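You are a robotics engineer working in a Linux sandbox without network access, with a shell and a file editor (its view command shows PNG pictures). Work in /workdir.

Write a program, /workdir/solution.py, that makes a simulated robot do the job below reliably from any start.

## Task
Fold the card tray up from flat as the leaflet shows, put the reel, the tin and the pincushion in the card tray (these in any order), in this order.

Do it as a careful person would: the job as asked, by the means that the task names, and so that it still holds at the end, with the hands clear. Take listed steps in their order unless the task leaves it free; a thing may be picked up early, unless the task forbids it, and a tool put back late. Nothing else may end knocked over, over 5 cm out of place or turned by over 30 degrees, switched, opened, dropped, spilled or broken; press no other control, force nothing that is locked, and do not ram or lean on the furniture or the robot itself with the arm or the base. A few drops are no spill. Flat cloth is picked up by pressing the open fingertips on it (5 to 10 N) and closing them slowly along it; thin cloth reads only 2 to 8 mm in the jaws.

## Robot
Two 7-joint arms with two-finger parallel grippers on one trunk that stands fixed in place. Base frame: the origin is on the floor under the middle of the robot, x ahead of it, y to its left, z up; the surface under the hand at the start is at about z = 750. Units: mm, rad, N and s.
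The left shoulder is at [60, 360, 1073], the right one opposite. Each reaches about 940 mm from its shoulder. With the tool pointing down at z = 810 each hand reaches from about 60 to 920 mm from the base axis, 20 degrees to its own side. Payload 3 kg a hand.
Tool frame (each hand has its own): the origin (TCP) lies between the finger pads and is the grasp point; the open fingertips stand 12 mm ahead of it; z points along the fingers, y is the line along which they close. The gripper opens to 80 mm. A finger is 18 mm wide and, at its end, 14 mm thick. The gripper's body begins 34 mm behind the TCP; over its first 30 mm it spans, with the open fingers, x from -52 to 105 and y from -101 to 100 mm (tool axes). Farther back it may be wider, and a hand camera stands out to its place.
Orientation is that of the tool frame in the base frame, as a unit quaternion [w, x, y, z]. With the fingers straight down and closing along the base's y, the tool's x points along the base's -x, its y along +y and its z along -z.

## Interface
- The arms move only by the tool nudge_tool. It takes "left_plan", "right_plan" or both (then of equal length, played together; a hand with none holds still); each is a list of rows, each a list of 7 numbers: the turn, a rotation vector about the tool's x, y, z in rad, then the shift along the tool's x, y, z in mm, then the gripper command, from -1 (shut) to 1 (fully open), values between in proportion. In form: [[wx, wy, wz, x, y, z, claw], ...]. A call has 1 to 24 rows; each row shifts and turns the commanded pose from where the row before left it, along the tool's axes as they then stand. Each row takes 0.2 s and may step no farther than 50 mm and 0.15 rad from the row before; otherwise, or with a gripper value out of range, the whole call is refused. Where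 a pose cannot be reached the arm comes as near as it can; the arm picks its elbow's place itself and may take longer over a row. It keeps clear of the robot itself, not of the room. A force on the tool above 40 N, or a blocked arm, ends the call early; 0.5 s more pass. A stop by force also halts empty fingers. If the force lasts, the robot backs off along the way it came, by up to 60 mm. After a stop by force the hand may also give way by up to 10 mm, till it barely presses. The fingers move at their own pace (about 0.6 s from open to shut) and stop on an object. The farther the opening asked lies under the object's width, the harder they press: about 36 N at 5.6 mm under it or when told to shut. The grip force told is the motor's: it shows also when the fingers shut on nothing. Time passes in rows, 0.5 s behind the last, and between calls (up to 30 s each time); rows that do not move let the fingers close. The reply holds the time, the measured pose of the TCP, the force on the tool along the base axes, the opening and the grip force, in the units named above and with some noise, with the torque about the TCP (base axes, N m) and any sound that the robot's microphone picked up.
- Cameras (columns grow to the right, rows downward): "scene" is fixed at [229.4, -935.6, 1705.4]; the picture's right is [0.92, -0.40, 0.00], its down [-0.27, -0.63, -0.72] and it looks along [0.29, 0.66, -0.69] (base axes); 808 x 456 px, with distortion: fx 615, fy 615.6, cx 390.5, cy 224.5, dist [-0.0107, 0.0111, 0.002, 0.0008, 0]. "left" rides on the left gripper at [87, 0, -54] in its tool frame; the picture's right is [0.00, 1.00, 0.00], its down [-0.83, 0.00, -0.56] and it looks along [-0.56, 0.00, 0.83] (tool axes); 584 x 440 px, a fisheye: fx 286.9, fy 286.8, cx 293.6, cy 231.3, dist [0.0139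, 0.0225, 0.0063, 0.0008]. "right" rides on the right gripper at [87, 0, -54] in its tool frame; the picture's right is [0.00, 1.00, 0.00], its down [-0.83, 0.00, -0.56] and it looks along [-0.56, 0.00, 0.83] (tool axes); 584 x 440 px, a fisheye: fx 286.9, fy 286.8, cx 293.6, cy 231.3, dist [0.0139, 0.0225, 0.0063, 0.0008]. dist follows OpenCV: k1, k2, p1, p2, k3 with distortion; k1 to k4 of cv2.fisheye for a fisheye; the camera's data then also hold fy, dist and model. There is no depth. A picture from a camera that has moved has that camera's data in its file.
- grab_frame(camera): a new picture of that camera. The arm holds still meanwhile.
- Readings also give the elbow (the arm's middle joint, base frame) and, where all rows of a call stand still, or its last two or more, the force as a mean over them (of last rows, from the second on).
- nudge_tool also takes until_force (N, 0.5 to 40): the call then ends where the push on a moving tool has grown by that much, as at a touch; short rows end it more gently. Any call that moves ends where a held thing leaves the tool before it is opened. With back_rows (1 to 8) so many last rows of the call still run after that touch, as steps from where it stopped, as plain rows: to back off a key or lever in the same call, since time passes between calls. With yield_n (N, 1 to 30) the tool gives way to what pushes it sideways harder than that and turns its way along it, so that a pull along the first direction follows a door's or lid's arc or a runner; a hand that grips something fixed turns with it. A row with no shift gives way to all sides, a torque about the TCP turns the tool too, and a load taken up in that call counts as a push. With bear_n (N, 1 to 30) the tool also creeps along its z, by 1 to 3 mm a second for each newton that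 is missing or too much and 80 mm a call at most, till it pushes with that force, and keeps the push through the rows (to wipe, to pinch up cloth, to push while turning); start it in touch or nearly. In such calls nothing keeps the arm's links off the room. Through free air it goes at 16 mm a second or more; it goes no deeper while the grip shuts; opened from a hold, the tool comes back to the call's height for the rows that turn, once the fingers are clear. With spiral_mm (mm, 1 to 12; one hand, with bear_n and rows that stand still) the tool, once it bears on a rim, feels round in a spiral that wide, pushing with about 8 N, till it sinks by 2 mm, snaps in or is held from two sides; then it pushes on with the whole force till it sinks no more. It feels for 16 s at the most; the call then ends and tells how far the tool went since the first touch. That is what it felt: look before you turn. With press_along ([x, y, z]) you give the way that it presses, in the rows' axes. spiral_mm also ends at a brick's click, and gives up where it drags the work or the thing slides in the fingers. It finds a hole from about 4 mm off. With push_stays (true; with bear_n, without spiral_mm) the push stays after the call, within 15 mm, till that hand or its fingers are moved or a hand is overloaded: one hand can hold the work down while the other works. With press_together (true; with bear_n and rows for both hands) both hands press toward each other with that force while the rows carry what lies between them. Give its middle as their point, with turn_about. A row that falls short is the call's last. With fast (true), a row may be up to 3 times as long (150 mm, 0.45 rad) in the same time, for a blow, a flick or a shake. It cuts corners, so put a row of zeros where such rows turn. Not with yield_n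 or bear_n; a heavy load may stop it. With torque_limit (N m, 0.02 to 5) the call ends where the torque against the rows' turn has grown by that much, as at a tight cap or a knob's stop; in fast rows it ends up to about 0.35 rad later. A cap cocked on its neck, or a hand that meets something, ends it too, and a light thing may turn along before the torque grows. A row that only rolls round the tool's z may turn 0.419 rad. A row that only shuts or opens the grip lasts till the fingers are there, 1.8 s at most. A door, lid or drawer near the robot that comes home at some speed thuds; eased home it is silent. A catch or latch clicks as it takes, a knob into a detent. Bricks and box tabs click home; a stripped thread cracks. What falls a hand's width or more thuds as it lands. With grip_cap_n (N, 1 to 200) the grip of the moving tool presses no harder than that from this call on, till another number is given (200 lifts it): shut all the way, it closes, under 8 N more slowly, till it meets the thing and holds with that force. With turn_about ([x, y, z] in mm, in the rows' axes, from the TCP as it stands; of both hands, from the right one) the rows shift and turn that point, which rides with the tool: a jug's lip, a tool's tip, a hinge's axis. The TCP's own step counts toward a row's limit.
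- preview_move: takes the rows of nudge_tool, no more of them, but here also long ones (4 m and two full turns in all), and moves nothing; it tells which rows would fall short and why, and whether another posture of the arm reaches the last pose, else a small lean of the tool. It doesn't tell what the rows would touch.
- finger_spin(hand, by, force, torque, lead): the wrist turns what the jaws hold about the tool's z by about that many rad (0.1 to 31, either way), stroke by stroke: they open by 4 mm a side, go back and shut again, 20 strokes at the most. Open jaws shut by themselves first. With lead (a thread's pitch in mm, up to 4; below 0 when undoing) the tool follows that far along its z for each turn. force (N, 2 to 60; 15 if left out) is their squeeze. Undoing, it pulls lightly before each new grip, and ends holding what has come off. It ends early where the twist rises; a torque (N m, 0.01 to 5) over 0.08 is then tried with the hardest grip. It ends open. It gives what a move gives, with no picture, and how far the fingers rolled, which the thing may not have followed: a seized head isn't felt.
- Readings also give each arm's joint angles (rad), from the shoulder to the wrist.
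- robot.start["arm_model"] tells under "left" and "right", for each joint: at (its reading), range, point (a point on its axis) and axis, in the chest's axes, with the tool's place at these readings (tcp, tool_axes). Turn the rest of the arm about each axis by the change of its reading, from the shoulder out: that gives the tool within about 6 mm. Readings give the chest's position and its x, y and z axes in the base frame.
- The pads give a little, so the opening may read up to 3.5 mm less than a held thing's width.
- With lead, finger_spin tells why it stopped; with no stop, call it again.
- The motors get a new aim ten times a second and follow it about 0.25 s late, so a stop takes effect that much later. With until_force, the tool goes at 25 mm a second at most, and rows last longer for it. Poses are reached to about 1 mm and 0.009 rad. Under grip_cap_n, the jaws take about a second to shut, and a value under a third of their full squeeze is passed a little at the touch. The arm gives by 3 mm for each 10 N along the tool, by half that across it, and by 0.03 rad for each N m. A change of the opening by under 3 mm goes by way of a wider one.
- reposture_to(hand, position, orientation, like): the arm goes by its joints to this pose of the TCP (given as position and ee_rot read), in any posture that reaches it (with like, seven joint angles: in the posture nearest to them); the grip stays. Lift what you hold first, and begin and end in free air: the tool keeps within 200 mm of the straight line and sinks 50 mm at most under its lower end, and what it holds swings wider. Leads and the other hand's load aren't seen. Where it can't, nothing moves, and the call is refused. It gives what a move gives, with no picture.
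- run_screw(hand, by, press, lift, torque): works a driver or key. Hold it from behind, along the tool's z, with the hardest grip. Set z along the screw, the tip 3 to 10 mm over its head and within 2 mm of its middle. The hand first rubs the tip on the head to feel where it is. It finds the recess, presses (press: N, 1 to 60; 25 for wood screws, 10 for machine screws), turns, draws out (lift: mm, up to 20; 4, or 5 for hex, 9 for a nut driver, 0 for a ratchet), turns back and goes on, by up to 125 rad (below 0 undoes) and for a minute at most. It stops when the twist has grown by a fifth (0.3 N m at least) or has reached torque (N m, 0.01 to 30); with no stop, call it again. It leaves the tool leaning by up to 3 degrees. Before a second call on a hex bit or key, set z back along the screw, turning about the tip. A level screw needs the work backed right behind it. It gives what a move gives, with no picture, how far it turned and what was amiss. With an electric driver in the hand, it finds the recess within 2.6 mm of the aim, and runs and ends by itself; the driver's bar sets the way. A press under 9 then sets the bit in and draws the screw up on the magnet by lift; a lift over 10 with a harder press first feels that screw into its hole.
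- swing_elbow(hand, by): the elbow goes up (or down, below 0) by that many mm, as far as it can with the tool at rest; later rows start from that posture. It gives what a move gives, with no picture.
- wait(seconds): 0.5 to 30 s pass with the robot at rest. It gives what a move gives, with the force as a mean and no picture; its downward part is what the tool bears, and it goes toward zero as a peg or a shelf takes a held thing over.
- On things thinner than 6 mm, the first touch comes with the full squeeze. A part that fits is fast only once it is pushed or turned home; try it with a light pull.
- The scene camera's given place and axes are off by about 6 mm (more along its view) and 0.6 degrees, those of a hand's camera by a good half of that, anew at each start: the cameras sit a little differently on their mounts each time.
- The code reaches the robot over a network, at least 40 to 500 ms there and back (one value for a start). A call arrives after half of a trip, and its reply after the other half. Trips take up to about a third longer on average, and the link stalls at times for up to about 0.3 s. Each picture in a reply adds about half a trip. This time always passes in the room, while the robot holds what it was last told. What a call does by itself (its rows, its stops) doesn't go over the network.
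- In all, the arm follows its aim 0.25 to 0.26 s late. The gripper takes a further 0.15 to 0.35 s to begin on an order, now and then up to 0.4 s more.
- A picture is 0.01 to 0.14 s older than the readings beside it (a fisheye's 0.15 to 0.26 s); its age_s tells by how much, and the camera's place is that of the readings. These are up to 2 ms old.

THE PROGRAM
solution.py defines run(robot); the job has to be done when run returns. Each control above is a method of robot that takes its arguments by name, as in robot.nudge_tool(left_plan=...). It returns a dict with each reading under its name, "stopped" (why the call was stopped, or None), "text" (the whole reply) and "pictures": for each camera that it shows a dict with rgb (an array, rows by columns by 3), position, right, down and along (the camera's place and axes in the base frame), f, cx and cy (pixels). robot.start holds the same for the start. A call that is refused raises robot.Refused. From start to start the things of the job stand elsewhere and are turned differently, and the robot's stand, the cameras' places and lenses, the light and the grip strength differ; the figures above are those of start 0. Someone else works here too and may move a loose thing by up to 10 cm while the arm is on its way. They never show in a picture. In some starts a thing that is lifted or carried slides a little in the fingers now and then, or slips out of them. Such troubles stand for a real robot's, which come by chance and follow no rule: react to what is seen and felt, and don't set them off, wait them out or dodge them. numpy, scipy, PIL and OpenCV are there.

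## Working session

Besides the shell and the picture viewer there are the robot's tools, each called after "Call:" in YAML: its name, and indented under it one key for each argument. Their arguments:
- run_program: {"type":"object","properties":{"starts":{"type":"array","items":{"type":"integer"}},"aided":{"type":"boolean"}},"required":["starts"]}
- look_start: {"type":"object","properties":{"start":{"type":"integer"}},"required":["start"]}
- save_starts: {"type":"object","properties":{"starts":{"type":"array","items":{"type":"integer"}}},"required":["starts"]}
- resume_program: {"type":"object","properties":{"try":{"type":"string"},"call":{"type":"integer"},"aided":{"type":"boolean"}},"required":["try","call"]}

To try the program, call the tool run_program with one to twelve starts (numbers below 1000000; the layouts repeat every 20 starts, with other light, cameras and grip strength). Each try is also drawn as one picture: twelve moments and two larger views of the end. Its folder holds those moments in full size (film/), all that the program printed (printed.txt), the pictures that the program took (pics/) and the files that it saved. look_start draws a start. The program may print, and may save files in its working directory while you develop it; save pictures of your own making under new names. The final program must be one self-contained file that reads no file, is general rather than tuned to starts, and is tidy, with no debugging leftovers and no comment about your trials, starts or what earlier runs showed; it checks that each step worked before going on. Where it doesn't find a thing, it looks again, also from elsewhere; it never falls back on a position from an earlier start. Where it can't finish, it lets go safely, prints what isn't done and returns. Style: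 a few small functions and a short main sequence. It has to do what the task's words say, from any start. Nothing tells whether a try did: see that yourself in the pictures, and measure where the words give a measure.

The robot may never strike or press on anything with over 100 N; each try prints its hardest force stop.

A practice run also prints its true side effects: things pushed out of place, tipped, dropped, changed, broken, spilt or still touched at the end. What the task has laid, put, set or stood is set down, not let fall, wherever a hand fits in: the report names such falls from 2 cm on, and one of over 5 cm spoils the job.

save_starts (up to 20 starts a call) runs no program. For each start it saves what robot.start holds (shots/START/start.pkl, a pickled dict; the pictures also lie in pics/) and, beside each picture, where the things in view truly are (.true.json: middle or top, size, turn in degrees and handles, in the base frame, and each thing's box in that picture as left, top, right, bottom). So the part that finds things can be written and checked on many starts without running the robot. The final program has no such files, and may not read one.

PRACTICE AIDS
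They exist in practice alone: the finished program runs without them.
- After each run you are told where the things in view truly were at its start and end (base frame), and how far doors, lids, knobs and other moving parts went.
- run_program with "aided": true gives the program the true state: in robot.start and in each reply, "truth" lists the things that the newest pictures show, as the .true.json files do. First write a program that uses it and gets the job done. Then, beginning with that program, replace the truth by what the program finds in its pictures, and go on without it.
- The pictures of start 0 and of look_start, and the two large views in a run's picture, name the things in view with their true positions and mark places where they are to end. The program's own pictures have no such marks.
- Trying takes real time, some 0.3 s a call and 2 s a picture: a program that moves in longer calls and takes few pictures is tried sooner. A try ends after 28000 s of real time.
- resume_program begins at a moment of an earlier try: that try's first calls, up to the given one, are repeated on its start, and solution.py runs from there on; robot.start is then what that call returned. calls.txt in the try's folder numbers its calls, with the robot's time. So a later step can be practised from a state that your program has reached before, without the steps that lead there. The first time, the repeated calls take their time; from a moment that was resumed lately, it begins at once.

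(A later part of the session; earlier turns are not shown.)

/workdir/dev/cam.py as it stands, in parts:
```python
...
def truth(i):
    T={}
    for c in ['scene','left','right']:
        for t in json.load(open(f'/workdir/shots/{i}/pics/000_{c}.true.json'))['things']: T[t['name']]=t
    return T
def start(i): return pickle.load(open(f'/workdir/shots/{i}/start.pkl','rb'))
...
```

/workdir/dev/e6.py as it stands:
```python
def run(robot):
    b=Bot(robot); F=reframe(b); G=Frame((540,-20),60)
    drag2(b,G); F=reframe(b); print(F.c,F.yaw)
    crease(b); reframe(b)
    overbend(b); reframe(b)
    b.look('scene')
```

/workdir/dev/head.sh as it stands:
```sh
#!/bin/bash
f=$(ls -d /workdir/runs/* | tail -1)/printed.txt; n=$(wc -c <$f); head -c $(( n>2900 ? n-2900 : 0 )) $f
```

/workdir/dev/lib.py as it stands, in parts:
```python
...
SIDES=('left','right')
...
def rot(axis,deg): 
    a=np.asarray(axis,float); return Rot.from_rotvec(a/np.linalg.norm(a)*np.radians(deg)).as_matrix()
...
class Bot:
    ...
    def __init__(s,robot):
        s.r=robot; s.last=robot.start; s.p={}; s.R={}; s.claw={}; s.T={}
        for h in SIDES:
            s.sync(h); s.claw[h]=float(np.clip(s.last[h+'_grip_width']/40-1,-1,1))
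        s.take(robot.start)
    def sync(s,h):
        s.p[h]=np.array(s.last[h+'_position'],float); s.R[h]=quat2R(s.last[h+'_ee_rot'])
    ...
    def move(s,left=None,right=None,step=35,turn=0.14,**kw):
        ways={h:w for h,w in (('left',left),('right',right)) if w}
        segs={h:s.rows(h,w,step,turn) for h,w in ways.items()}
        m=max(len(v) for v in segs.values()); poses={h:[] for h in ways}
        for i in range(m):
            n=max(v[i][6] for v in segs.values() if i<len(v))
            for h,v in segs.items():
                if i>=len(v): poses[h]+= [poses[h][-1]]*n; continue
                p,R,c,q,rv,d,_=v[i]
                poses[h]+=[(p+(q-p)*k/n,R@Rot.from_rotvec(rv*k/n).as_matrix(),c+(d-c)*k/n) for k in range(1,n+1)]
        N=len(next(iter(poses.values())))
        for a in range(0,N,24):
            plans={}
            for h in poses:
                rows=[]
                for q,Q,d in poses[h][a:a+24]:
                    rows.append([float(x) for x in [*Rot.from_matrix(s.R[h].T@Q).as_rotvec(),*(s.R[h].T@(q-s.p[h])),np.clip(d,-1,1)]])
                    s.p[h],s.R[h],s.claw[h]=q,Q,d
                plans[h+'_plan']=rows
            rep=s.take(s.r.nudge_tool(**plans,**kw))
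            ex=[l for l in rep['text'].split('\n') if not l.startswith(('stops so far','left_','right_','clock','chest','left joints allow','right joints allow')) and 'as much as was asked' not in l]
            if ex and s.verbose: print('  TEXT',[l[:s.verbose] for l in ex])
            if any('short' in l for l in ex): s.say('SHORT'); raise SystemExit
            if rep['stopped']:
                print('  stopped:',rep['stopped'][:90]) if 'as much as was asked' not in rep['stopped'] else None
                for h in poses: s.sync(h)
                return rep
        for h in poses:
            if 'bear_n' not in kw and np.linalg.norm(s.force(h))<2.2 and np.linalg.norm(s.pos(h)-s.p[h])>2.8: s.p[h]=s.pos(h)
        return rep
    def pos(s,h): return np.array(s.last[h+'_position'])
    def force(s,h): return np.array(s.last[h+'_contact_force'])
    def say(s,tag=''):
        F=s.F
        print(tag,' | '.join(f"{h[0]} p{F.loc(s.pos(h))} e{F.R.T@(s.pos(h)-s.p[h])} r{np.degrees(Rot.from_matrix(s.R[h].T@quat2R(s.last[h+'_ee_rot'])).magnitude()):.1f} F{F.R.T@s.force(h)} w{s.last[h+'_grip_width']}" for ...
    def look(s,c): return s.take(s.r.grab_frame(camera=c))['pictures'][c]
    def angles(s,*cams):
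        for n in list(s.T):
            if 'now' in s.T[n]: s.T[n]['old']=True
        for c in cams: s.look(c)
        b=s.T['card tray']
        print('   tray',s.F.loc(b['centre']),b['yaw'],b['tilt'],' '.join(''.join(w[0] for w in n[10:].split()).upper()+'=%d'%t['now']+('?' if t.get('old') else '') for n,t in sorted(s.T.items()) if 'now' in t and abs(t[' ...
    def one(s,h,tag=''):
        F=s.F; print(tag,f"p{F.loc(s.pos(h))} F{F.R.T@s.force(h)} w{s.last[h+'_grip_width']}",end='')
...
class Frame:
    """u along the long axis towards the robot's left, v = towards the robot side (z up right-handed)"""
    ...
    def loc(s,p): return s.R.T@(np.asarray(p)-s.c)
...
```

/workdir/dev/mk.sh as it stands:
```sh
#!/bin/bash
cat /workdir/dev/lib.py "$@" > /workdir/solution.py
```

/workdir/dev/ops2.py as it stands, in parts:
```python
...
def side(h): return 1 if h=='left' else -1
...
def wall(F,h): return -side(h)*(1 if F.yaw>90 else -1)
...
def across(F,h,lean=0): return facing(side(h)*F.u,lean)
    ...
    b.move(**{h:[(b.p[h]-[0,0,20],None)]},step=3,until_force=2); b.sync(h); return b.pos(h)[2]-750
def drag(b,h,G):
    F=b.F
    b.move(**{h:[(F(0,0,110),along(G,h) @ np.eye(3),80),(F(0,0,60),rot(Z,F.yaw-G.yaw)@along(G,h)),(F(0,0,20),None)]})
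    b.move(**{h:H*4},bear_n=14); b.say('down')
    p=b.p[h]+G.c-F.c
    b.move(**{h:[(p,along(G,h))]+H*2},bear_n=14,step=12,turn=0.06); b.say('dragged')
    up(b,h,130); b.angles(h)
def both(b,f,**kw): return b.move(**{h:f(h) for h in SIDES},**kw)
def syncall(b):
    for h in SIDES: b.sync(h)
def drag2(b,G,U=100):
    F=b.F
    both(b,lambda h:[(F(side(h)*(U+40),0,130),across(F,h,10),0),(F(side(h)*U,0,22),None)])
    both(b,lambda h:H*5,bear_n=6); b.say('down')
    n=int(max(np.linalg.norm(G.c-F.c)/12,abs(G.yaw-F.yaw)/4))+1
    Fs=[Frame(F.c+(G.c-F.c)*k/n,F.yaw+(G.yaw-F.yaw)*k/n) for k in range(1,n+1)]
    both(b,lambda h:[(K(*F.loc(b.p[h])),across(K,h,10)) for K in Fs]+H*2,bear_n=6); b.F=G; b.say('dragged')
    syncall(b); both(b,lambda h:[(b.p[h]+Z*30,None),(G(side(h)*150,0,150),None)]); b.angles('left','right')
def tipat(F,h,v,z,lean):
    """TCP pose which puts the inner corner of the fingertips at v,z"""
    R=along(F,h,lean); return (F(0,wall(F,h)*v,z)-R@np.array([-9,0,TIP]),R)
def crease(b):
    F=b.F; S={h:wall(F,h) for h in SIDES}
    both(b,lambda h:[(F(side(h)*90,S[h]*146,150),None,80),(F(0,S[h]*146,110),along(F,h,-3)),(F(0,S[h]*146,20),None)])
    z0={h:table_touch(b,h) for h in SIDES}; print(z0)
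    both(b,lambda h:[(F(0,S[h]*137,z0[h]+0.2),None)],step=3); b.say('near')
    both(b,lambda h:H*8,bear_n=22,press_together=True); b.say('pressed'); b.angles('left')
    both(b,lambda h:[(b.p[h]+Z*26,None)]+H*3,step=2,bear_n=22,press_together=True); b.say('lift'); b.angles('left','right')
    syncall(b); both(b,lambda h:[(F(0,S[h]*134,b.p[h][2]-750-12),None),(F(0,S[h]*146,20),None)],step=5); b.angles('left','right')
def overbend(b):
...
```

```bash
cd /workdir; python - <<'EOF'
import re
s=open('dev/lib.py').read()
s=s.replace("""            if 'bear_n' not in kw and np.linalg.norm(s.force(h))<2.2 and np.linalg.norm(s.pos(h)-s.p[h])>2.8: s.p[h]=s.pos(h)
""","""            if 'bear_n' in kw: s.p[h]=s.pos(h); s.stale[h]=True
            elif np.linalg.norm(s.force(h))<2.2:
                if s.stale[h]: s.sync(h); s.stale[h]=False
                elif np.linalg.norm(s.pos(h)-s.p[h])>2.8: s.p[h]=s.pos(h)
""")
s=s.replace("s.claw={}; s.T={}","s.claw={}; s.T={}; s.stale={h:False for h in SIDES}")
s=s.replace("for h in poses: s.sync(h)\n","for h in poses: s.sync(h); s.stale[h]=True\n")
open('dev/lib.py','w').write(s)
s=open('dev/ops2.py').read()
s=s[:s.index('def drag(b')]+s[s.index('def both('):s.index('def drag2')]+'''def cage(b,G):
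    F=b.F; S={h:wall(G,h) for h in SIDES}
    spot=lambda K,h,z,g=0:K(side(h)*(166+9+2+g),S[h]*(62+13.5+4+g),z)
    both(b,lambda h:[(spot(F,h,130,6),across(F,h),0),(spot(F,h,19,6),None)])
    both(b,lambda h:H*4,bear_n=2.5); b.say('down')
    n=int(max(np.linalg.norm(G.c-F.c)/12,abs(G.yaw-F.yaw)/3))+1
    Fs=[F]+[Frame(F.c+(G.c-F.c)*k/n,F.yaw+(G.yaw-F.yaw)*k/n) for k in range(1,n+1)]
    both(b,lambda h:[(spot(K,h,b.p[h][2]-750),across(K,h)) for K in Fs]+H*2,bear_n=2.5); b.F=G; b.say('dragged')
    both(b,lambda h:[(spot(G,h,18,5),None),(spot(G,h,150,5),None)]); b.angles('left','right')
'''+s[s.index('def tipat'):]
s=s.replace('bear_n=22','bear_n=28').replace("    syncall(b); both(b,lambda h:[(F(0,S[h]*134","    both(b,lambda h:[(F(0,S[h]*134").replace("(F(0,S[h]*146,20),None)],step=5)","(F(0,S[h]*154,22),None)],step=5)")
open('dev/ops2.py','w').write(s)
EOF
sed -i 's/drag2/cage/' dev/e6.py; dev/mk.sh dev/ops2.py dev/e6.py
cd dev; python - <<'EOF'
from cam import *
for i in range(20):
    T=truth(i); t=T['card tray']
    print(i,t['centre'][:2],t['yaw']%180,{k:T[k]['centre'][:2] for k in ('reel','tin','pincushion') if k in T},[ (k,T[k]['centre'][:2],T[k]['yaw']) for k in T if 'leaf' in k])
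EOF
```

```text
0 [562.0, -28.0] 78.0 {'reel': [585.0, -404.0], 'tin': [502.0, -370.0], 'pincushion': [598.0, 286.0]} []
1 [509.0, 111.0] 87.0 {'reel': [375.0, -224.0], 'tin': [366.0, -105.0], 'pincushion': [448.0, 476.0]} []
2 [552.0, 45.0] 119.0 {'reel': [758.0, -112.0], 'tin': [570.0, -260.0], 'pincushion': [667.0, 288.0]} []
3 [687.0, -63.0] 98.0 {'reel': [704.0, -436.0], 'tin': [818.0, -465.0], 'pincushion': [811.0, 167.0]} []
4 [566.0, 66.0] 70.0 {'reel': [490.0, -282.0], 'tin': [575.0, -265.0], 'pincushion': [663.0, 372.0]} []
5 [618.0, 15.0] 72.0 {'reel': [593.0, -273.0], 'tin': [689.0, -255.0], 'pincushion': [469.0, 142.0]} []
6 [565.0, -183.0] 83.0 {'reel': [411.0, -426.0], 'tin': [771.0, -293.0], 'pincushion': [507.0, 211.0]} [('leaflet', [869.0, -8.0], -96.0)]
7 [617.0, 1.0] 107.0 {'reel': [569.0, -274.0], 'tin': [674.0, -262.0], 'pincushion': [740.0, 398.0]} []
8 [538.0, 32.0] 98.0 {'reel': [718.0, -235.0], 'tin': [520.0, -336.0], 'pincushion': [670.0, 355.0]} []
9 [656.0, -37.0] 35.0 {'reel': [653.0, -291.0], 'tin': [573.0, -301.0], 'pincushion': [568.0, 366.0]} []
10 [562.0, -11.0] 128.0 {'reel': [412.0, -232.0], 'tin': [565.0, -296.0], 'pincushion': [563.0, 459.0]} []
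11 [534.0, 67.0] 74.0 {'reel': [564.0, -291.0], 'tin': [657.0, -258.0], 'pincushion': [566.0, 355.0]} []
12 [468.0, -33.0] 62.0 {'reel': [388.0, -329.0], 'tin': [591.0, -314.0], 'pincushion': [503.0, 308.0]} [('leaflet', [755.0, 85.0], -90.0)]
13 [444.0, 48.0] 64.0 {'reel': [675.0, -218.0], 'tin': [483.0, -351.0], 'pincushion': [602.0, 391.0]} [('leaflet', [771.0, 93.0], -91.0)]
14 [574.0, -32.0] 134.0 {'reel': [596.0, -257.0], 'tin': [501.0, -312.0], 'pincushion': [547.0, 384.0]} []
15 [634.0, 183.0] 132.0 {'reel': [585.0, -284.0], 'tin': [647.0, -110.0], 'pincushion': [734.0, 381.0]} []
16 [733.0, -23.0] 97.0 {'reel': [639.0, -372.0], 'tin': [745.0, -346.0], 'pincushion': [851.0, 274.0]} []
17 [645.0, 57.0] 60.0 {'reel': [532.0, -352.0], 'tin': [587.0, -228.0], 'pincushion': [585.0, 376.0]} []
18 [458.0, 69.0] 97.0 {'reel': [659.0, -118.0], 'tin': [454.0, -230.0], 'pincushion': [715.0, 408.0]} [('leaflet', [900.0, -22.0], -109.0)]
19 [469.0, 57.0] 109.0 {'reel': [433.0, -280.0], 'tin': [354.0, -244.0], 'pincushion': [462.0, 339.0]} [('leaflet', [748.0, 42.0], -92.0)]
```

Call:
run_program:
  starts: [0]
  aided: true

```text
start 0: the program ran to its end; ended at 49 s after 43 calls; force stops 2, the hardest at 40 N; side effects: none; picture: runs/017_start0/film.png
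truly, at the start (base frame, mm): card tray middle [562.0, -28.0, 751.0], turned 78.0 degrees; reel middle [585.0, -404.0, 774.0], turned -109.0 degrees; card tray inside top [558.0, -28.0, 753.0], turned 78.0 degrees; tin middle [502.0, -370.0, 764.0], turned 116.0 degrees; pincushion middle [598.0, 286.0, 767.0], turned 129.0 degrees; card tray left inner wall middle [521.0, -226.0, 751.0], turned to 0.0 degrees (shut 90.0, open 0.0); card tray right wall top middle [597.0, 138.0, 751.0], turned to 0.0 degrees (shut 90.0, open 0.0); card tray right inner wall middle [603.0, 169.0, 751.0], turned to 0.0 degrees (shut 90.0, open 0.0); card tray right outer wall middle [590.0, 106.0, 751.0], turned to 0.0 degrees (shut 90.0, open 0.0); card tray right back ear middle [497.0, 123.0, 751.0], turned to 0.0 degrees (shut 90.0, open 0.0); card tray left wall top middle [528.0, -195.0, 751.0], turned to 0.0 degrees (shut 90.0, open 0.0); card tray left outer wall middle [534.0, -163.0, 751.0], turned to 0.0 degrees (shut 90.0, open 0.0); card tray left front ear middle [627.0, -179.0, 751.0], turned to 0.0 degrees (shut 90.0, open 0.0); card tray right front ear middle [682.0, 84.0, 751.0], turned to 0.0 degrees (shut 90.0, open 0.0); card tray left back ear middle [443.0, -141.0, 751.0], turned to 0.0 degrees (shut 90.0, open 0.0); card tray back wall middle [468.0, -9.0, 751.0], turned to 0.0 degrees (shut 90.0, open 0.0)
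truly, at the end (base frame, mm): card tray middle [567.0, -30.0, 751.0], turned 68.0 degrees; reel middle [585.0, -404.0, 774.0], turned -109.0 degrees; card tray inside top [563.0, -29.0, 753.0], turned 68.0 degrees; tin middle [502.0, -370.0, 764.0], turned 116.0 degrees; pincushion middle [598.0, 286.0, 767.0], turned 129.0 degrees; card tray front wall middle [631.0, -56.0, 780.0], turned to 83.4 degrees (shut 90.0, open 0.0); card tray back wall middle [495.0, -1.0, 779.0], turned to 68.9 degrees (shut 90.0, open 0.0); card tray right front ear middle [682.0, 68.0, 779.0], turned to -0.9 degrees (shut 90.0, open 0.0); card tray left front ear middle [581.0, -181.0, 779.0], turned to -0.9 degrees (shut 90.0, open 0.0); card tray right back ear middle [546.0, 123.0, 777.0], turned to 0.1 degrees (shut 90.0, open 0.0); card tray left back ear middle [445.0, -126.0, 777.0], turned to 0.1 degrees (shut 90.0, open 0.0); card tray right outer wall middle [618.0, 97.0, 752.0], turned to 0.2 degrees (shut 90.0, open 0.0); card tray left outer wall middle [515.0, -158.0, 752.0], turned to 0.1 degrees (shut 90.0, open 0.0); card tray right wall top middle [630.0, 127.0, 752.0], turned to 0.0 degrees (shut 90.0, open 0.0); card tray left wall top middle [503.0, -188.0, 752.0], turned to 0.1 degrees (shut 90.0, open 0.0); card tray right inner wall middle [642.0, 157.0, 752.0], turned to 0.1 degrees (shut 90.0, open 0.0)
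truly, parts that move: card tray left inner wall turns from 90 (shut) to 0 (open) degrees: 0 at the start, 0 to 0.1 on the way, 0.1 at the end; card tray right wall top turns from 90 (shut) to 0 (open) degrees: 0 at the start, 0 to 0 on the way, 0 at the end; card tray right inner wall turns from 90 (shut) to 0 (open) degrees: 0 at the start, 0 to 0.1 on the way, 0.1 at the end; card tray right outer wall turns from 90 (shut) to 0 (open) degrees: 0 at the start, 0 to 0.2 on the way, 0.2 at the end; card tray right back ear turns from 90 (shut) to 0 (open) degrees: 0 at the start, 0 to 0.2 on the way, 0.1 at the end; card tray left wall top turns from 90 (shut) to 0 (open) degrees: 0 at the start, 0 to 0.1 on the way, 0.1 at the end; card tray left outer wall turns from 90 (shut) to 0 (open) degrees: 0 at the start, 0 to 0.4 on the way, 0.1 at the end; card tray left front ear turns from 90 (shut) to 0 (open) degrees: 0 at the start, -13.3 to 0 on the way, -0.9 at the end
 F[-1.2 -0.5 -0.2] w0.1
   tray [  0.3 -12.5   1. ] 68.0 0 
[551. -26. 750.] 68.0
  TEXT ['stopped in row 4 (left hand): the force on the tool passed its limit at 40 N (the readings are from after the stop); the commanded pose is now the measured one']
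  stopped: stopped in row 4 (left hand): the force on the tool passed its limit at 40 N (the readings
{'left': np.float64(12.700000000000045), 'right': np.float64(12.700000000000045)}
near l p[ -0.3 136.4  12.8] e[0. 0. 0.] r0.0 F[ 0.4  0.1 -0.4] w80.0 | r p[  -1.8 -138.1   13. ] e[-1.8 -1.1  0.1] r0.0 F[ 0.4 -2.6  2.8] w79.4
pressed l p[ -0.8 130.7  13. ] e[0. 0. 0.] r1.3 F[ 2.4 29.9 12.6] w79.7 | r p[  -4.7 -133.5   14.3] e[0. 0. 0.] r1.2 F[  0.  -24.9  -0.9] w79.4
   tray [-1.5 -1.7  2. ] 67.0 0 
lift l p[ -1.5 123.4  38.3] e[0. 0. 0.] r1.4 F[ 1.4 31.5  8.2] w79.7 | r p[  -3.3 -125.7   46. ] e[0. 0. 0.] r1.1 F[ -0.8 -24.4   9.9] w79.4
   tray [-0.7 -3.5  1. ] 68.0 0 BW=25 FW=34
   tray [2.8 1.1 1. ] 68.0 0 BW=9 FW=9
(116, 21, 2) l p[  0.1 129.8  32.3] e[ 0.1  4.4 -0.7] r0.7 F[ 0.   7.7 -0.3] w79.8 | r p[  -1.2 -130.1   34.5] e[-1.2 -4.7  1.5] r0.7 F[-0.3 -7.2 -0.3] w79.4
   tray [-0.6 -1.3  5. ] 68.0 2 BW=15 FW=25
(88, 35, 12) l p[ -2.  101.1  45.9] e[-2.   1.7  0.7] r0.2 F[1.  6.  2.5] w79.8 | r p[  -0.9 -103.7   48.5] e[-0.9 -4.3  3.3] r0.2 F[-0.  -4.8  1.3] w79.4
   tray [-1.5 -7.1  1. ] 68.0 0 BW=55 FW=68
(55, 35, 22) l p[-0.7 69.  43.2] e[-0.7  1.   0.2] r0.4 F[ 0.8  4.  -0.5] w79.8 | r p[ -0.3 -71.3  45.5] e[-0.3 -3.4  2.5] r0.5 F[ 0.7 -4.8  1.2] w79.3
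   tray [ -0.3 -20.6   6. ] 68.0 4 BW=66 FW=134
(42, 35, 25) l p[-0.9 57.9 41.1] e[-0.9  2.5 -1.2] r0.4 F[ 1.1  9.3 -1.4] w79.8 | r p[ -0.7 -60.8  45.9] e[-0.7 -5.4  3.6] r0.4 F[-1.3 -7.9  1.6] w79.4
   tray [ -0.5 -17.5   6. ] 68.0 3 BW=99 FW=139 LFE=-6 RFE=-6
(36, 35, 25) l p[-0.4 51.1 41.8] e[-0.4  1.7 -0.5] r0.6 F[-0.7  5.7 -0.1] w80.0 | r p[  0.2 -53.4  45.2] e[ 0.2 -4.1  2.9] r0.5 F[-0.4 -5.   2.7] w79.3
   tray [ -0.3 -15.2   1. ] 68.0 0 BW=113 FW=140 LFE=-8 RFE=-8
(32, 35, 25) l p[-0.4 47.6 42.4] e[-0.4  2.3  0.1] r0.6 F[0.1 5.9 0. ] w80.0 | r p[ -0.7 -48.9  46.1] e[-0.7 -3.6  3.8] r0.5 F[ 0.3 -5.5  4.6] w79.3
   tray [ -1.1 -13.4   1. ] 67.0 0 BW=121 FW=141 LFE=-9 RFE=-9
(29, 34, 25) l p[-0.2 44.7 41.7] e[-0.2  2.3  0.4] r0.5 F[-0.7  4.7  1.1] w80.0 | r p[ -0.4 -46.9  45.3] e[-0.4 -4.5  4. ] r0.5 F[ 0.1 -5.9  5.2] w79.3
   tray [ -1.1 -13.4   1. ] 67.0 0 BW=125 FW=142 LFE=-13 RFE=-13
   tray [ -0.5 -17.5   1. ] 68.0 0 BW=68 FW=83 LFE=0 RFE=0
```

```bash
cd /workdir; dev/head.sh; ls runs/017_start0 runs/017_start0/pics; cat runs/017_start0/calls.txt | cut -c1-200 | head -30
```

```text
down l p[182.2  86.7  15.8] e[0. 0. 0.] r0.2 F[0.1 0.6 0.3] w0.0 | r p[-183.2  -85.2   12.8] e[0. 0. 0.] r0.4 F[ 0.2  0.9runs/017_start0:
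calls.txt
film
film.png
pics
printed.txt
solution.py

runs/017_start0/pics:
000_left.json
000_left.png
000_right.json
000_right.png
000_scene.json
000_scene.png
006_left.json
006_left.png
007_right.json
007_right.png
015_left.json
015_left.png
017_left.json
017_left.png
018_right.json
018_right.png
021_left.json
021_left.png
022_right.json
022_right.png
024_left.json
024_left.png
025_right.json
025_right.png
028_left.json
028_left.png
029_right.json
029_right.png
031_left.json
031_left.png
032_right.json
032_right.png
034_left.json
034_left.png
036_right.json
036_right.png
038_left.json
038_left.png
039_right.json
039_right.png
041_left.json
041_left.png
042_right.json
042_right.png
045_left.json
045_left.png
046_right.json
046_right.png
048_left.json
048_left.png
049_right.json
049_right.png
050_scene.json
050_scene.png
1 4.1 s nudge_tool
2 5.6 s nudge_tool
3 7.2 s nudge_tool
4 9.1 s nudge_tool
5 9.2 s grab_frame
6 9.4 s grab_frame
7 14.1 s nudge_tool
8 15.5 s nudge_tool
9 17.2 s nudge_tool
10 18.6 s nudge_tool
11 20.9 s nudge_tool
12 21.0 s grab_frame
13 25.0 s nudge_tool
14 25.1 s grab_frame
15 25.3 s grab_frame
16 27.8 s nudge_tool
17 28.0 s grab_frame
18 28.2 s grab_frame
19 31.1 s nudge_tool
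20 31.3 s grab_frame
21 31.5 s grab_frame
22 34.3 s nudge_tool
23 34.4 s grab_frame
24 34.6 s grab_frame
25 37.1 s nudge_tool
26 37.3 s grab_frame
27 37.5 s grab_frame
28 39.2 s nudge_tool
29 39.4 s grab_frame
30 39.6 s grab_frame
```

View /workdir/runs/017_start0/film.png

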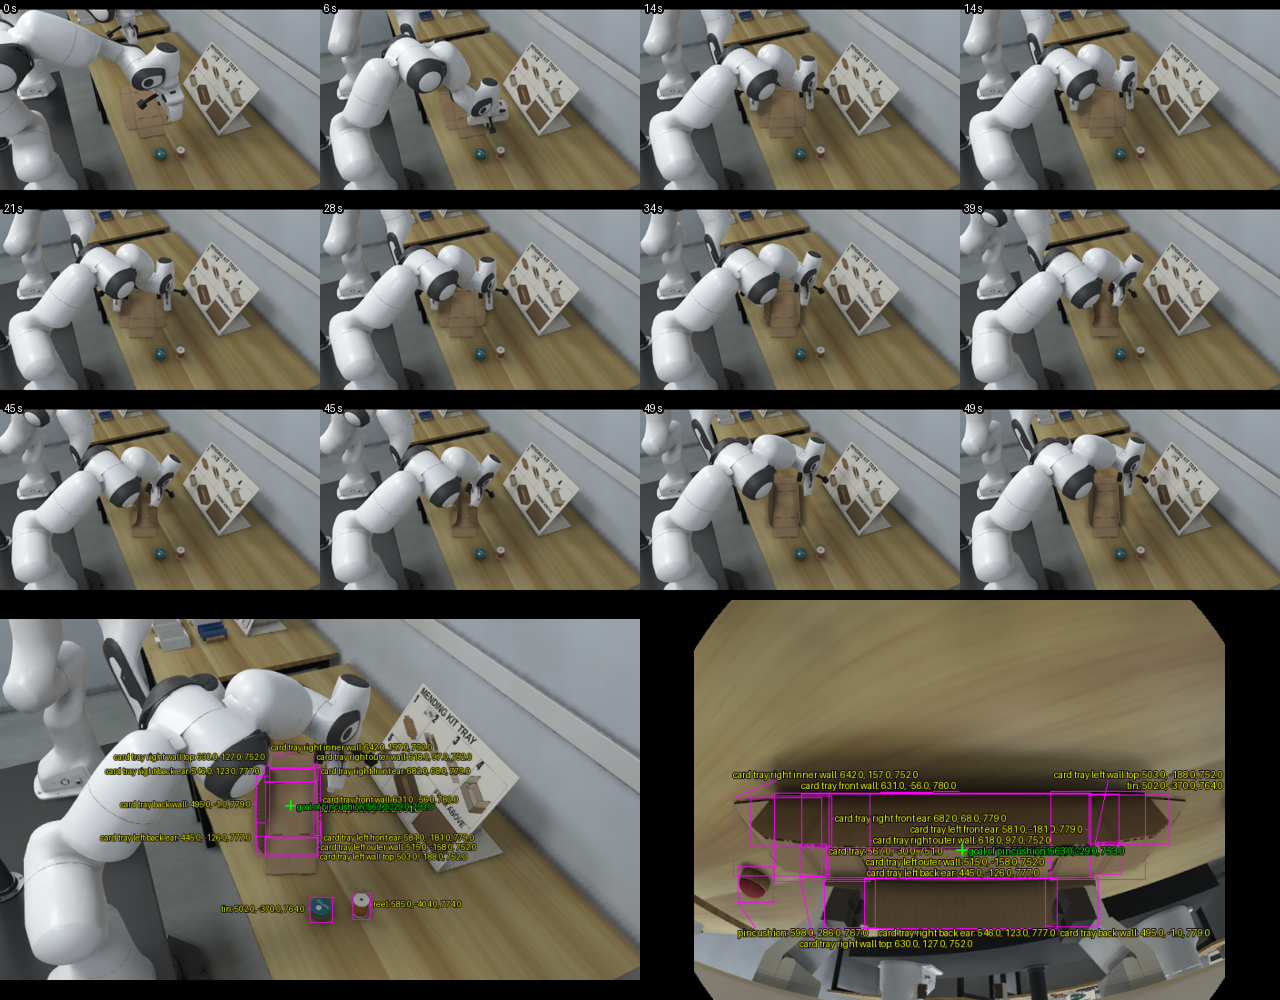

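```bash
cd /workdir; head -8 runs/017_start0/printed.txt | cut -c1-330; cat > dev/head.sh <<'EOF'
#!/bin/bash
f=$(ls -d /workdir/runs/* | tail -1)/printed.txt; n=$(wc -c <$f); head -c $(( n>2300 ? n-2300 : 0 )) $f
EOF
```

```text
down l p[182.2  86.7  15.8] e[0. 0. 0.] r0.2 F[0.1 0.6 0.3] w0.0 | r p[-183.2  -85.2   12.8] e[0. 0. 0.] r0.4 F[ 0.2  0.9 -0.6] w0.1
  TEXT ['stopped in row 6 (left hand): the force on the tool passed its limit at 40 N (the readings are from after the stop); the commanded pose is now the measured one']
  stopped: stopped in row 6 (left hand): the force on the tool passed its limit at 40 N (the readings
dragged l p[160.2  98.   13. ] e[0. 0. 0.] r0.0 F[ 0.8  1.5 -0.8] w8.3 | r p[-155.7 -126.9   12.8] e[0. 0. 0.] r0.0 F[-1.2 -0.5 -0.2] w0.1
   tray [  0.3 -12.5   1. ] 68.0 0 
[551. -26. 750.] 68.0
  TEXT ['stopped in row 4 (left hand): the force on the tool passed its limit at 40 N (the readings are from after the stop); the commanded pose is now the measured one']
  stopped: stopped in row 4 (left hand): the force on the tool passed its limit at 40 N (the readings
```

```bash
cd /workdir; cat > dev/e7.py <<'EOF'
def run(robot):
    b=Bot(robot); b.F=F=Frame((551,-26),68); print(robot.start['text']); b.say('start')
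    for k in range(10):
        b.move(left=[(b.p['left']-[0,0,1],None)]); b.one('left',k); print(b.last['left_torque'])
        if np.linalg.norm(b.force('left'))>5: break
    b.look('scene'); b.look('left')
EOF
dev/mk.sh dev/ops2.py dev/e7.py
```

```text
(no output)
```

Call:
resume_program:
  try: "017_start0"
  call: 7
  aided: true

```text
start 0: the program ran to its end; ended at 22 s after 11 calls; force stops 1, the hardest at 40 N; side effects: none; picture: runs/018_start0/film.png
truly, at the start (base frame, mm): card tray middle [562.0, -28.0, 751.0], turned 78.0 degrees; reel middle [585.0, -404.0, 774.0], turned -109.0 degrees; card tray inside top [558.0, -28.0, 753.0], turned 78.0 degrees; tin middle [502.0, -370.0, 764.0], turned 116.0 degrees; pincushion middle [598.0, 286.0, 767.0], turned 129.0 degrees; card tray left inner wall middle [521.0, -226.0, 751.0], turned to 0.0 degrees (shut 90.0, open 0.0); card tray right wall top middle [597.0, 138.0, 751.0], turned to 0.0 degrees (shut 90.0, open 0.0); card tray right inner wall middle [603.0, 169.0, 751.0], turned to 0.0 degrees (shut 90.0, open 0.0); card tray right outer wall middle [590.0, 106.0, 751.0], turned to 0.0 degrees (shut 90.0, open 0.0); card tray right back ear middle [497.0, 123.0, 751.0], turned to 0.0 degrees (shut 90.0, open 0.0); card tray left wall top middle [528.0, -195.0, 751.0], turned to 0.0 degrees (shut 90.0, open 0.0); card tray left outer wall middle [534.0, -163.0, 751.0], turned to 0.0 degrees (shut 90.0, open 0.0); card tray left front ear middle [627.0, -179.0, 751.0], turned to 0.0 degrees (shut 90.0, open 0.0); card tray right front ear middle [682.0, 84.0, 751.0], turned to 0.0 degrees (shut 90.0, open 0.0); card tray left back ear middle [443.0, -141.0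, 751.0], turned to 0.0 degrees (shut 90.0, open 0.0); card tray back wall middle [468.0, -9.0, 751.0], turned to 0.0 degrees (shut 90.0, open 0.0)
truly, at the end (base frame, mm): card tray middle [551.0, -26.0, 751.0], turned 68.0 degrees; reel middle [585.0, -404.0, 774.0], turned -109.0 degrees; card tray inside top [547.0, -24.0, 753.0], turned 68.0 degrees; tin middle [502.0, -370.0, 764.0], turned 116.0 degrees; pincushion middle [598.0, 286.0, 767.0], turned 129.0 degrees; card tray back wall middle [462.0, 10.0, 752.0], turned to 0.0 degrees (shut 90.0, open 0.0); card tray front wall middle [639.0, -62.0, 752.0], turned to 0.0 degrees (shut 90.0, open 0.0); card tray left back ear middle [413.0, -115.0, 752.0], turned to 0.0 degrees (shut 90.0, open 0.0); card tray left front ear middle [588.0, -186.0, 752.0], turned to 0.0 degrees (shut 90.0, open 0.0); card tray right back ear middle [514.0, 135.0, 752.0], turned to 0.1 degrees (shut 90.0, open 0.0); card tray right front ear middle [689.0, 64.0, 752.0], turned to 0.0 degrees (shut 90.0, open 0.0); card tray left outer wall middle [499.0, -153.0, 752.0], turned to 0.0 degrees (shut 90.0, open 0.0); card tray right outer wall middle [602.0, 102.0, 752.0], turned to 0.0 degrees (shut 90.0, open 0.0); card tray left wall top middle [487.0, -183.0, 752.0], turned to 0.0 degrees (shut 90.0, open 0.0); card tray right wall top middle [614.0, 132.0, 752.0], turned to 0.0 degrees (shut 90.0, open 0.0); card tray left inner wall middle [475.0, -213.0, 752.0], turned to 0.1 degrees (shut 90.0, open 0.0)
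truly, parts that move: card tray left inner wall turns from 90 (shut) to 0 (open) degrees: 0 at the start, 0 to 0.1 on the way, 0.1 at the end; card tray right wall top turns from 90 (shut) to 0 (open) degrees: 0 at the start, 0 to 0 on the way, 0 at the end; card tray right inner wall turns from 90 (shut) to 0 (open) degrees: 0 at the start, 0 to 0 on the way, 0 at the end; card tray right outer wall turns from 90 (shut) to 0 (open) degrees: 0 at the start, 0 to 0 on the way, 0 at the end; card tray right back ear turns from 90 (shut) to 0 (open) degrees: 0 at the start, 0 to 0.2 on the way, 0.1 at the end; card tray left wall top turns from 90 (shut) to 0 (open) degrees: 0 at the start, 0 to 0 on the way, 0 at the end; card tray left outer wall turns from 90 (shut) to 0 (open) degrees: 0 at the start, 0 to 0 on the way, 0 at the end; card tray left front ear turns from 90 (shut) to 0 (open) degrees: 0 at the start, 0 to 0 on the way, 0 at the end
clock: 14.1
left_position: [415.9, 29.9, 767.3]
left_ee_rot: [-0.025, 0.191, 0.981, 0.007]
left_contact_force: [-0.7, -0.5, 0.6]
left_torque: [0.0, 0.01, 0.02]
left_grip_width: 80.1
left_finger_force: 0.0
left_joint angles: [0.529, 0.468, 0.183, 2.375, -0.197, 0.363, 0.496]
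left_elbow: [237.9, 239.1, 1318.2]
right_position: [685.6, -80.8, 772.0]
right_ee_rot: [0.006, 0.981, -0.19, 0.026]
right_contact_force: [-1.2, 0.2, -0.2]
right_torque: [0.06, 0.04, 0.01]
right_grip_width: 79.5
right_finger_force: 0.1
right_joint angles: [0.155, 0.857, 0.302, 1.639, -0.433, 0.675, -2.068]
right_elbow: [340.5, -291.5, 1218.7]
left joints allow a turn about the tool's z of: [4.712, -2.443]
right joints allow a turn about the tool's z of: [4.712, -1.745]
chest position: [0.1, -0.0, 1073.0]
chest axes: [[1.0, 0.0, -0.0001], [0.0, 1.0, 0.0001], [0.0001, -0.0001, 1.0]]
stops so far: 1, the hardest at 40 N
start l p[  1.2 146.2  17.3] e[0. 0. 0.] r0.0 F[-0.7  0.5  0.6] w80.1 | r p[  -0.4 -145.3   22. ] e[0. 0. 0.] r0.0 F[-0.3  1.2 -0.2] w79.5
0 p[  1.3 146.3  17.4] F[-0.5 -0.4  0.2] w80.1[0.01, -0.02, 0.0]
1 p[  0.4 147.6  16.3] F[ 0.1 -0.4 -0.3] w80.1[-0.02, 0.02, -0.06]
2 p[  0.5 147.5  16.5] F[-0.5 -0.2 -0.6] w80.1[0.0, -0.02, 0.03]
3 p[ -0.3 147.4  14.2] F[-0.5  0.1 -0.6] w80.1[0.0, 0.02, -0.02]
4 p[ -0.3 147.5  14.4] F[-0.5 -0.4 -0.7] w80.1[0.01, -0.01, -0.02]
5 p[ -0.5 147.2  13.3] F[-0.1  0.2  0.8] w80.1[-0.03, -0.03, 0.05]
6 p[ -0.4 147.3  12.8] F[ 0.4 -0.   1.5] w79.7[-0.05, 0.01, -0.01]
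7 p[ -0.4 147.3  12.7] F[0.7 2.  2. ] w79.7[-0.05, 0.0, -0.09]
8 p[ -0.5 147.2  12.7] F[2.2 5.6 8.9] w79.5[-0.09, 0.01, -0.03]
```

```bash
cd /workdir; cat > dev/ops2.py <<'EOF'
H=[(None,None)]
TIP=12.3
Z=np.array([0,0,1.])
SIGMA=[-1]
def reframe(b,*cams):
    for c in cams: b.look(c)
    t=b.T['card tray']; b.F=Frame(t['centre'],t['yaw']); return b.F
def sd(a): return np.sin(np.radians(a))
def cd(a): return np.cos(np.radians(a))
def side(h): return 1 if h=='left' else -1
def other(h): return 'right' if h=='left' else 'left'
def wall(h): return -side(h)*SIGMA[0]
def facing(x,lean=0):
    """tool down, camera towards x; the top leans towards x by lean"""
    x=np.asarray(x,float); R=np.column_stack([x,np.cross(-Z,x),-Z])
    return rot(np.cross(Z,x),lean)@R
def along(F,h,lean=0): return facing(wall(h)*F.v,lean)
def across(F,h,lean=0): return facing(side(h)*F.u,lean)
def up(b,h,z=130):
    p=b.p[h].copy(); p[2]=750+z; b.move(**{h:[(p,None)]})
def both(b,f,**kw): return b.move(**{h:f(h) for h in SIDES},**kw)
def touch(b,h,z=TIP-3):
    p=b.p[h].copy(); p[2]=750+z
    b.move(**{h:[(p,None)]},step=1,until_force=2); return b.pos(h)[2]-750
def tipat(F,h,v,z,lean,u=0):
    """TCP pose which puts the inner corner of the fingertips at v,z"""
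    R=along(F,h,lean); return (F(side(h)*u,wall(h)*v,z)-R@np.array([-9,0,TIP]),R)
def crease(b,G,U=45):
    F=b.F
    both(b,lambda h:[(F(side(h)*170,wall(h)*100,190),across(F,h),80),(F(side(h)*90,wall(h)*140,140),along(F,h)),tipat(F,h,131,60,-3,U),tipat(F,h,131,6,-3,U)])
    print([touch(b,h) for h in SIDES])
    both(b,lambda h:[(b.p[h]+Z*0.5,None)]+H*7,bear_n=14,press_together=True); b.say('pressed')
    n=int(max(np.linalg.norm(G.c-F.c)/15,abs(G.yaw-F.yaw)/4))+1
    Fs=[Frame(F.c+(G.c-F.c)*k/n,F.yaw+(G.yaw-F.yaw)*k/n) for k in range(n+1)]
    both(b,lambda h:[(K(*F.loc(b.p[h]))+Z*12,along(K,h,-3)) for K in Fs]+H*2,bear_n=14,press_together=True); b.F=F=G; b.say('carried'); b.angles('left')
    both(b,lambda h:H*3+[(b.p[h]+Z*17,None)]+H*3,step=2,bear_n=28,press_together=True); b.say('lift'); b.angles('left','right')
    both(b,lambda h:[(b.p[h]+F.v*wall(h)*12-Z*12,None),tipat(F,h,142,12,0,U)],step=5); b.angles('left','right')
def wall_pose(F,h,a):
    lean=np.interp(a,[30,100],[0,25]); s=np.interp(a,[45,75,135],[8,12,20])
    v,z=66.5+58.5*cd(a)+1.4*sd(a),1.4+58.5*sd(a)-1.4*cd(a); d=max(a,90-lean)
    return tipat(F,h,v-s*cd(d),max(z-s*sd(d),3),lean)
def overbend(b):
    F=b.F
    both(b,lambda h:[tipat(F,h,134,12,0),tipat(F,h,131,3,0)])
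    for seq in ((15,22,30,38,45),(55,65,75),(85,95,105),(115,125,135),(145,),(155,)):
        both(b,lambda h:[wall_pose(F,h,a) for a in seq]+H*2,step=5); b.say(str(seq[-1])); b.angles('left','right')
    both(b,lambda h:[wall_pose(F,h,a) for a in (130,110,90,70)]+[tipat(F,h,110,110,10)],step=12); b.angles('left','right')
EOF
cat > dev/e6.py <<'EOF'
def run(robot):
    b=Bot(robot); F=reframe(b); G=Frame((520,-20),60)
    crease(b,G); reframe(b)
    overbend(b); reframe(b)
    b.look('scene')
EOF
dev/mk.sh dev/ops2.py dev/e6.py
```

```text
(no output)
```

Call:
run_program:
  starts: [0]
  aided: true

```text
start 0: the program ran to its end; ended at 46 s after 36 calls; force stops 0; side effects: none; picture: runs/019_start0/film.png
truly, at the start (base frame, mm): card tray middle [562.0, -28.0, 751.0], turned 78.0 degrees; reel middle [585.0, -404.0, 774.0], turned -109.0 degrees; card tray inside top [558.0, -28.0, 753.0], turned 78.0 degrees; tin middle [502.0, -370.0, 764.0], turned 116.0 degrees; pincushion middle [598.0, 286.0, 767.0], turned 129.0 degrees; card tray left inner wall middle [521.0, -226.0, 751.0], turned to 0.0 degrees (shut 90.0, open 0.0); card tray right wall top middle [597.0, 138.0, 751.0], turned to 0.0 degrees (shut 90.0, open 0.0); card tray right inner wall middle [603.0, 169.0, 751.0], turned to 0.0 degrees (shut 90.0, open 0.0); card tray right outer wall middle [590.0, 106.0, 751.0], turned to 0.0 degrees (shut 90.0, open 0.0); card tray right back ear middle [497.0, 123.0, 751.0], turned to 0.0 degrees (shut 90.0, open 0.0); card tray left wall top middle [528.0, -195.0, 751.0], turned to 0.0 degrees (shut 90.0, open 0.0); card tray left outer wall middle [534.0, -163.0, 751.0], turned to 0.0 degrees (shut 90.0, open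 0.0); card tray left front ear middle [627.0, -179.0, 751.0], turned to 0.0 degrees (shut 90.0, open 0.0); card tray right front ear middle [682.0, 84.0, 751.0], turned to 0.0 degrees (shut 90.0, open 0.0); card tray left back ear middle [443.0, -141.0, 751.0], turned to 0.0 degrees (shut 90.0, open 0.0); card tray back wall middle [468.0, -9.0, 751.0], turned to 0.0 degrees (shut 90.0, open 0.0)
truly, at the end (base frame, mm): card tray middle [537.0, -35.0, 751.0], turned 60.0 degrees; reel middle [585.0, -404.0, 774.0], turned -109.0 degrees; card tray inside top [534.0, -33.0, 753.0], turned 60.0 degrees; tin middle [502.0, -370.0, 764.0], turned 116.0 degrees; pincushion middle [598.0, 286.0, 767.0], turned 129.0 degrees; card tray back wall middle [454.0, 13.0, 754.0], turned to 5.4 degrees (shut 90.0, open 0.0); card tray front wall middle [620.0, -82.0, 756.0], turned to 8.3 degrees (shut 90.0, open 0.0); card tray right back ear middle [523.0, 129.0, 754.0], turned to 0.0 degrees (shut 90.0, open 0.0); card tray left front ear middle [552.0, -199.0, 756.0], turned to 0.0 degrees (shut 90.0, open 0.0); card tray right front ear middle [686.0, 35.0, 756.0], turned to -0.0 degrees (shut 90.0, open 0.0); card tray left back ear middle [389.0, -105.0, 754.0], turned to -0.0 degrees (shut 90.0, open 0.0); card tray right outer wall middle [606.0, 84.0, 751.0], turned to 0.0 degrees (shut 90.0, open 0.0); card tray left outer wall middle [469.0, -154.0, 752.0], turned to 0.0 degrees (shut 90.0, open 0.0); card tray right wall top middle [622.0, 112.0, 752.0], turned to -0.0 degrees (shut 90.0, open 0.0); card tray left wall top middle [453.0, -182.0, 752.0], turned to -0.0 degrees (shut 90.0, open 0.0); card tray right inner wall middle [638.0, 140.0, 752.0], turned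 to -0.0 degrees (shut 90.0, open 0.0)
truly, parts that move: card tray left inner wall turns from 90 (shut) to 0 (open) degrees: 0 at the start, 0 to 0 on the way, -0 at the end; card tray right wall top turns from 90 (shut) to 0 (open) degrees: 0 at the start, 0 to 0 on the way, -0 at the end; card tray right inner wall turns from 90 (shut) to 0 (open) degrees: 0 at the start, 0 to 0 on the way, -0 at the end; card tray right outer wall turns from 90 (shut) to 0 (open) degrees: 0 at the start, 0 to 0 on the way, 0 at the end; card tray right back ear turns from 90 (shut) to 0 (open) degrees: 0 at the start, 0 to 0 on the way, 0 at the end; card tray left wall top turns from 90 (shut) to 0 (open) degrees: 0 at the start, 0 to 0 on the way, -0 at the end; card tray left outer wall turns from 90 (shut) to 0 (open) degrees: 0 at the start, 0 to 0 on the way, 0 at the end; card tray left front ear turns from 90 (shut) to 0 (open) degrees: 0 at the start, 0 to 0 on the way, 0 at the end
[np.float64(12.799999999999955), np.float64(12.700000000000045)]
pressed l p[ 42.5 131.6  12.9] e[0. 0. 0.] r0.6 F[ 3.5 13.8  5.1] w80.1 | r p[ -45.4 -132.8   14.2] e[0. 0. 0.] r0.6 F[ -4.6 -11.6  -0.2] w79.7
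carried l p[ 43.4 130.7  21.8] e[0. 0. 0.] r1.0 F[ 3.2 14.  -0.7] w80.0 | r p[ -45.3 -133.    26.4] e[0. 0. 0.] r0.8 F[ -3.1 -12.3  -0.9] w79.7
   tray [-1.7 -1.  12. ] 59.0 1 
lift l p[ 33.9 101.   42.4] e[0. 0. 0.] r0.2 F[-0.2 -0.6  0.3] w80.3 | r p[ -35.  -101.3   42.3] e[0. 0. 0.] r0.2 F[-1.  -0.2  0.8] w79.7
   tray [ -3.5 -24.    1. ] 60.0 0 BW=5 FW=8
   tray [ -4.4 -24.5   1. ] 60.0 0 BW=5 FW=7
45 l p[ -1.1 119.7  44.6] e[-1.1  1.5 -0.6] r0.2 F[-0.7 -0.8 -0.2] w80.3 | r p[  -0.5 -118.2   45.2] e[-0.5  0.  -0. ] r0.4 F[ 0.2  0.1 -0.4] w79.7
   tray [-0.1  2.2  1. ] 60.0 0 BW=5 FW=8
75 l p[-1.5 92.3 54.5] e[-1.5  0.4 -0.8] r0.3 F[-0.3  0.5 -0.1] w80.3 | r p[ -0.1 -91.5  55.7] e[-0.1  0.5  0.4] r0.2 F[-0.6  0.5  0. ] w79.7
   tray [-0.1  2.2  1. ] 60.0 0 BW=5 FW=8
105 l p[-1.5 70.5 49.1] e[-1.5  0.3 -1.1] r0.4 F[ 0.5 -0.1 -0.1] w80.3 | r p[ -1.  -70.2  50.1] e[-1.  -0.  -0.1] r0.4 F[-0.5  0.2 -0.1] w79.7
   tray [-0.1  2.2  1. ] 60.0 0 BW=5 FW=8
135 l p[-0.8 53.8 38.1] e[-0.8  0.2  1.1] r0.4 F[-0.2 -0.  -0.2] w80.3 | r p[  1.  -52.9  36.7] e[ 1.   0.7 -0.3] r0.4 F[ 0.1  0.1 -0.1] w79.7
   tray [-0.1  2.2  1. ] 60.0 0 BW=5 FW=8
145 l p[-0.6 49.6 32.4] e[-0.6  0.4  0.4] r0.4 F[ 1.1 -0.2 -0.4] w80.3 | r p[  0.1 -49.2  31.6] e[ 0.1 -0.1 -0.4] r0.2 F[ 0.3 -0.4  0.6] w79.7
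   tray [-0.1  2.2  1. ] 60.0 0 BW=5 FW=8
155 l p[-1.4 45.2 26.9] e[-1.4 -0.4  0.6] r0.4 F[ 0.2 -0.1  0.9] w80.3 | r p[  0.5 -45.9  26.9] e[ 0.5 -0.3  0.6] r0.2 F[-0.   0.8  0.4] w79.7
   tray [-0.1  2.2  1. ] 60.0 0 BW=5 FW=8
   tray [-0.1  2.2  1. ] 60.0 0 BW=5 FW=8
```

```bash
cd /workdir; python - <<'EOF'
s=open('dev/lib.py').read()
s=s.replace("""            if 'bear_n' in kw: s.p[h]=s.pos(h); s.stale[h]=True
""","""            if 'bear_n' in kw:
                if kw.get('press_together'): d=s.pos('left' if h=='right' else 'right')-s.pos(h); d/=np.linalg.norm(d)
                else: d=s.R[h]@np.array(kw.get('press_along',[0,0,1.]))
                give=0.15+0.15*abs(d@s.R[h][:,2])
                s.p[h]=s.p[h]+d*(d@(s.pos(h)-s.p[h]-give*s.force(h))); s.stale[h]=True
""")
open('dev/lib.py','w').write(s)
s=open('dev/ops2.py').read()
s=s[:s.index('def crease')]+'''def squeeze(b,P,U=0):
    F=b.F
    both(b,lambda h:[tipat(F,h,131,14,-3,U),tipat(F,h,131,6,-3,U)]+H,step=15)
    print([float(round(touch(b,h),1)) for h in SIDES])
    both(b,lambda h:H*7,bear_n=P,press_together=True); b.say('pressed')
def carry(b,G,U=45):
    F=b.F
    both(b,lambda h:[(F(side(h)*170,wall(h)*100,190),across(F,h),80),(F(side(h)*90,wall(h)*140,140),along(F,h)),tipat(F,h,131,40,-3,U)])
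    squeeze(b,14,U)
    n=int(max(np.linalg.norm(G.c-F.c)/20,abs(G.yaw-F.yaw)/5))+1
    Fs=[Frame(F.c+(G.c-F.c)*k/n,F.yaw+(G.yaw-F.yaw)*k/n) for k in range(n+1)]
    both(b,lambda h:[(K(*F.loc(b.p[h]))+Z*10,along(K,h,-3)) for K in Fs]+[(G(*F.loc(b.p[h]))+Z*4,None)]+H,bear_n=14,press_together=True); b.F=F=G; b.say('carried')
    both(b,lambda h:[tipat(F,h,133,5,-3,U),tipat(F,h,134,20,-3,0)],step=10); b.angles('left','right')
def crease(b):
    F=b.F
    squeeze(b,28)
    both(b,lambda h:[(b.p[h]+Z*24,None)]+H,step=3,bear_n=28,press_together=True); b.say('lift')
    both(b,lambda h:[(b.p[h]+F.v*wall(h)*14-Z*10,None),tipat(F,h,136,20,0)],step=8); b.angles('left','right')
'''+s[s.index('def wall_pose'):]
s=s.replace("""    both(b,lambda h:[tipat(F,h,134,12,0),tipat(F,h,131,3,0)])
    for seq in ((15,22,30,38,45),(55,65,75),""","""    squeeze(b,20)
    both(b,lambda h:[(b.p[h]+Z*30,None)]+H,step=3,bear_n=20,press_together=True); b.say('lift'); b.angles('left')
    for seq in ((55,65,75),""")
open('dev/ops2.py','w').write(s)
EOF
cat > dev/e6.py <<'EOF'
def run(robot):
    b=Bot(robot); F=reframe(b); G=Frame((520,-20),60)
    carry(b,G); reframe(b)
    crease(b); reframe(b)
    overbend(b); reframe(b)
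    b.look('scene')
EOF
dev/mk.sh dev/ops2.py dev/e6.py
```

```text
(no output)
```

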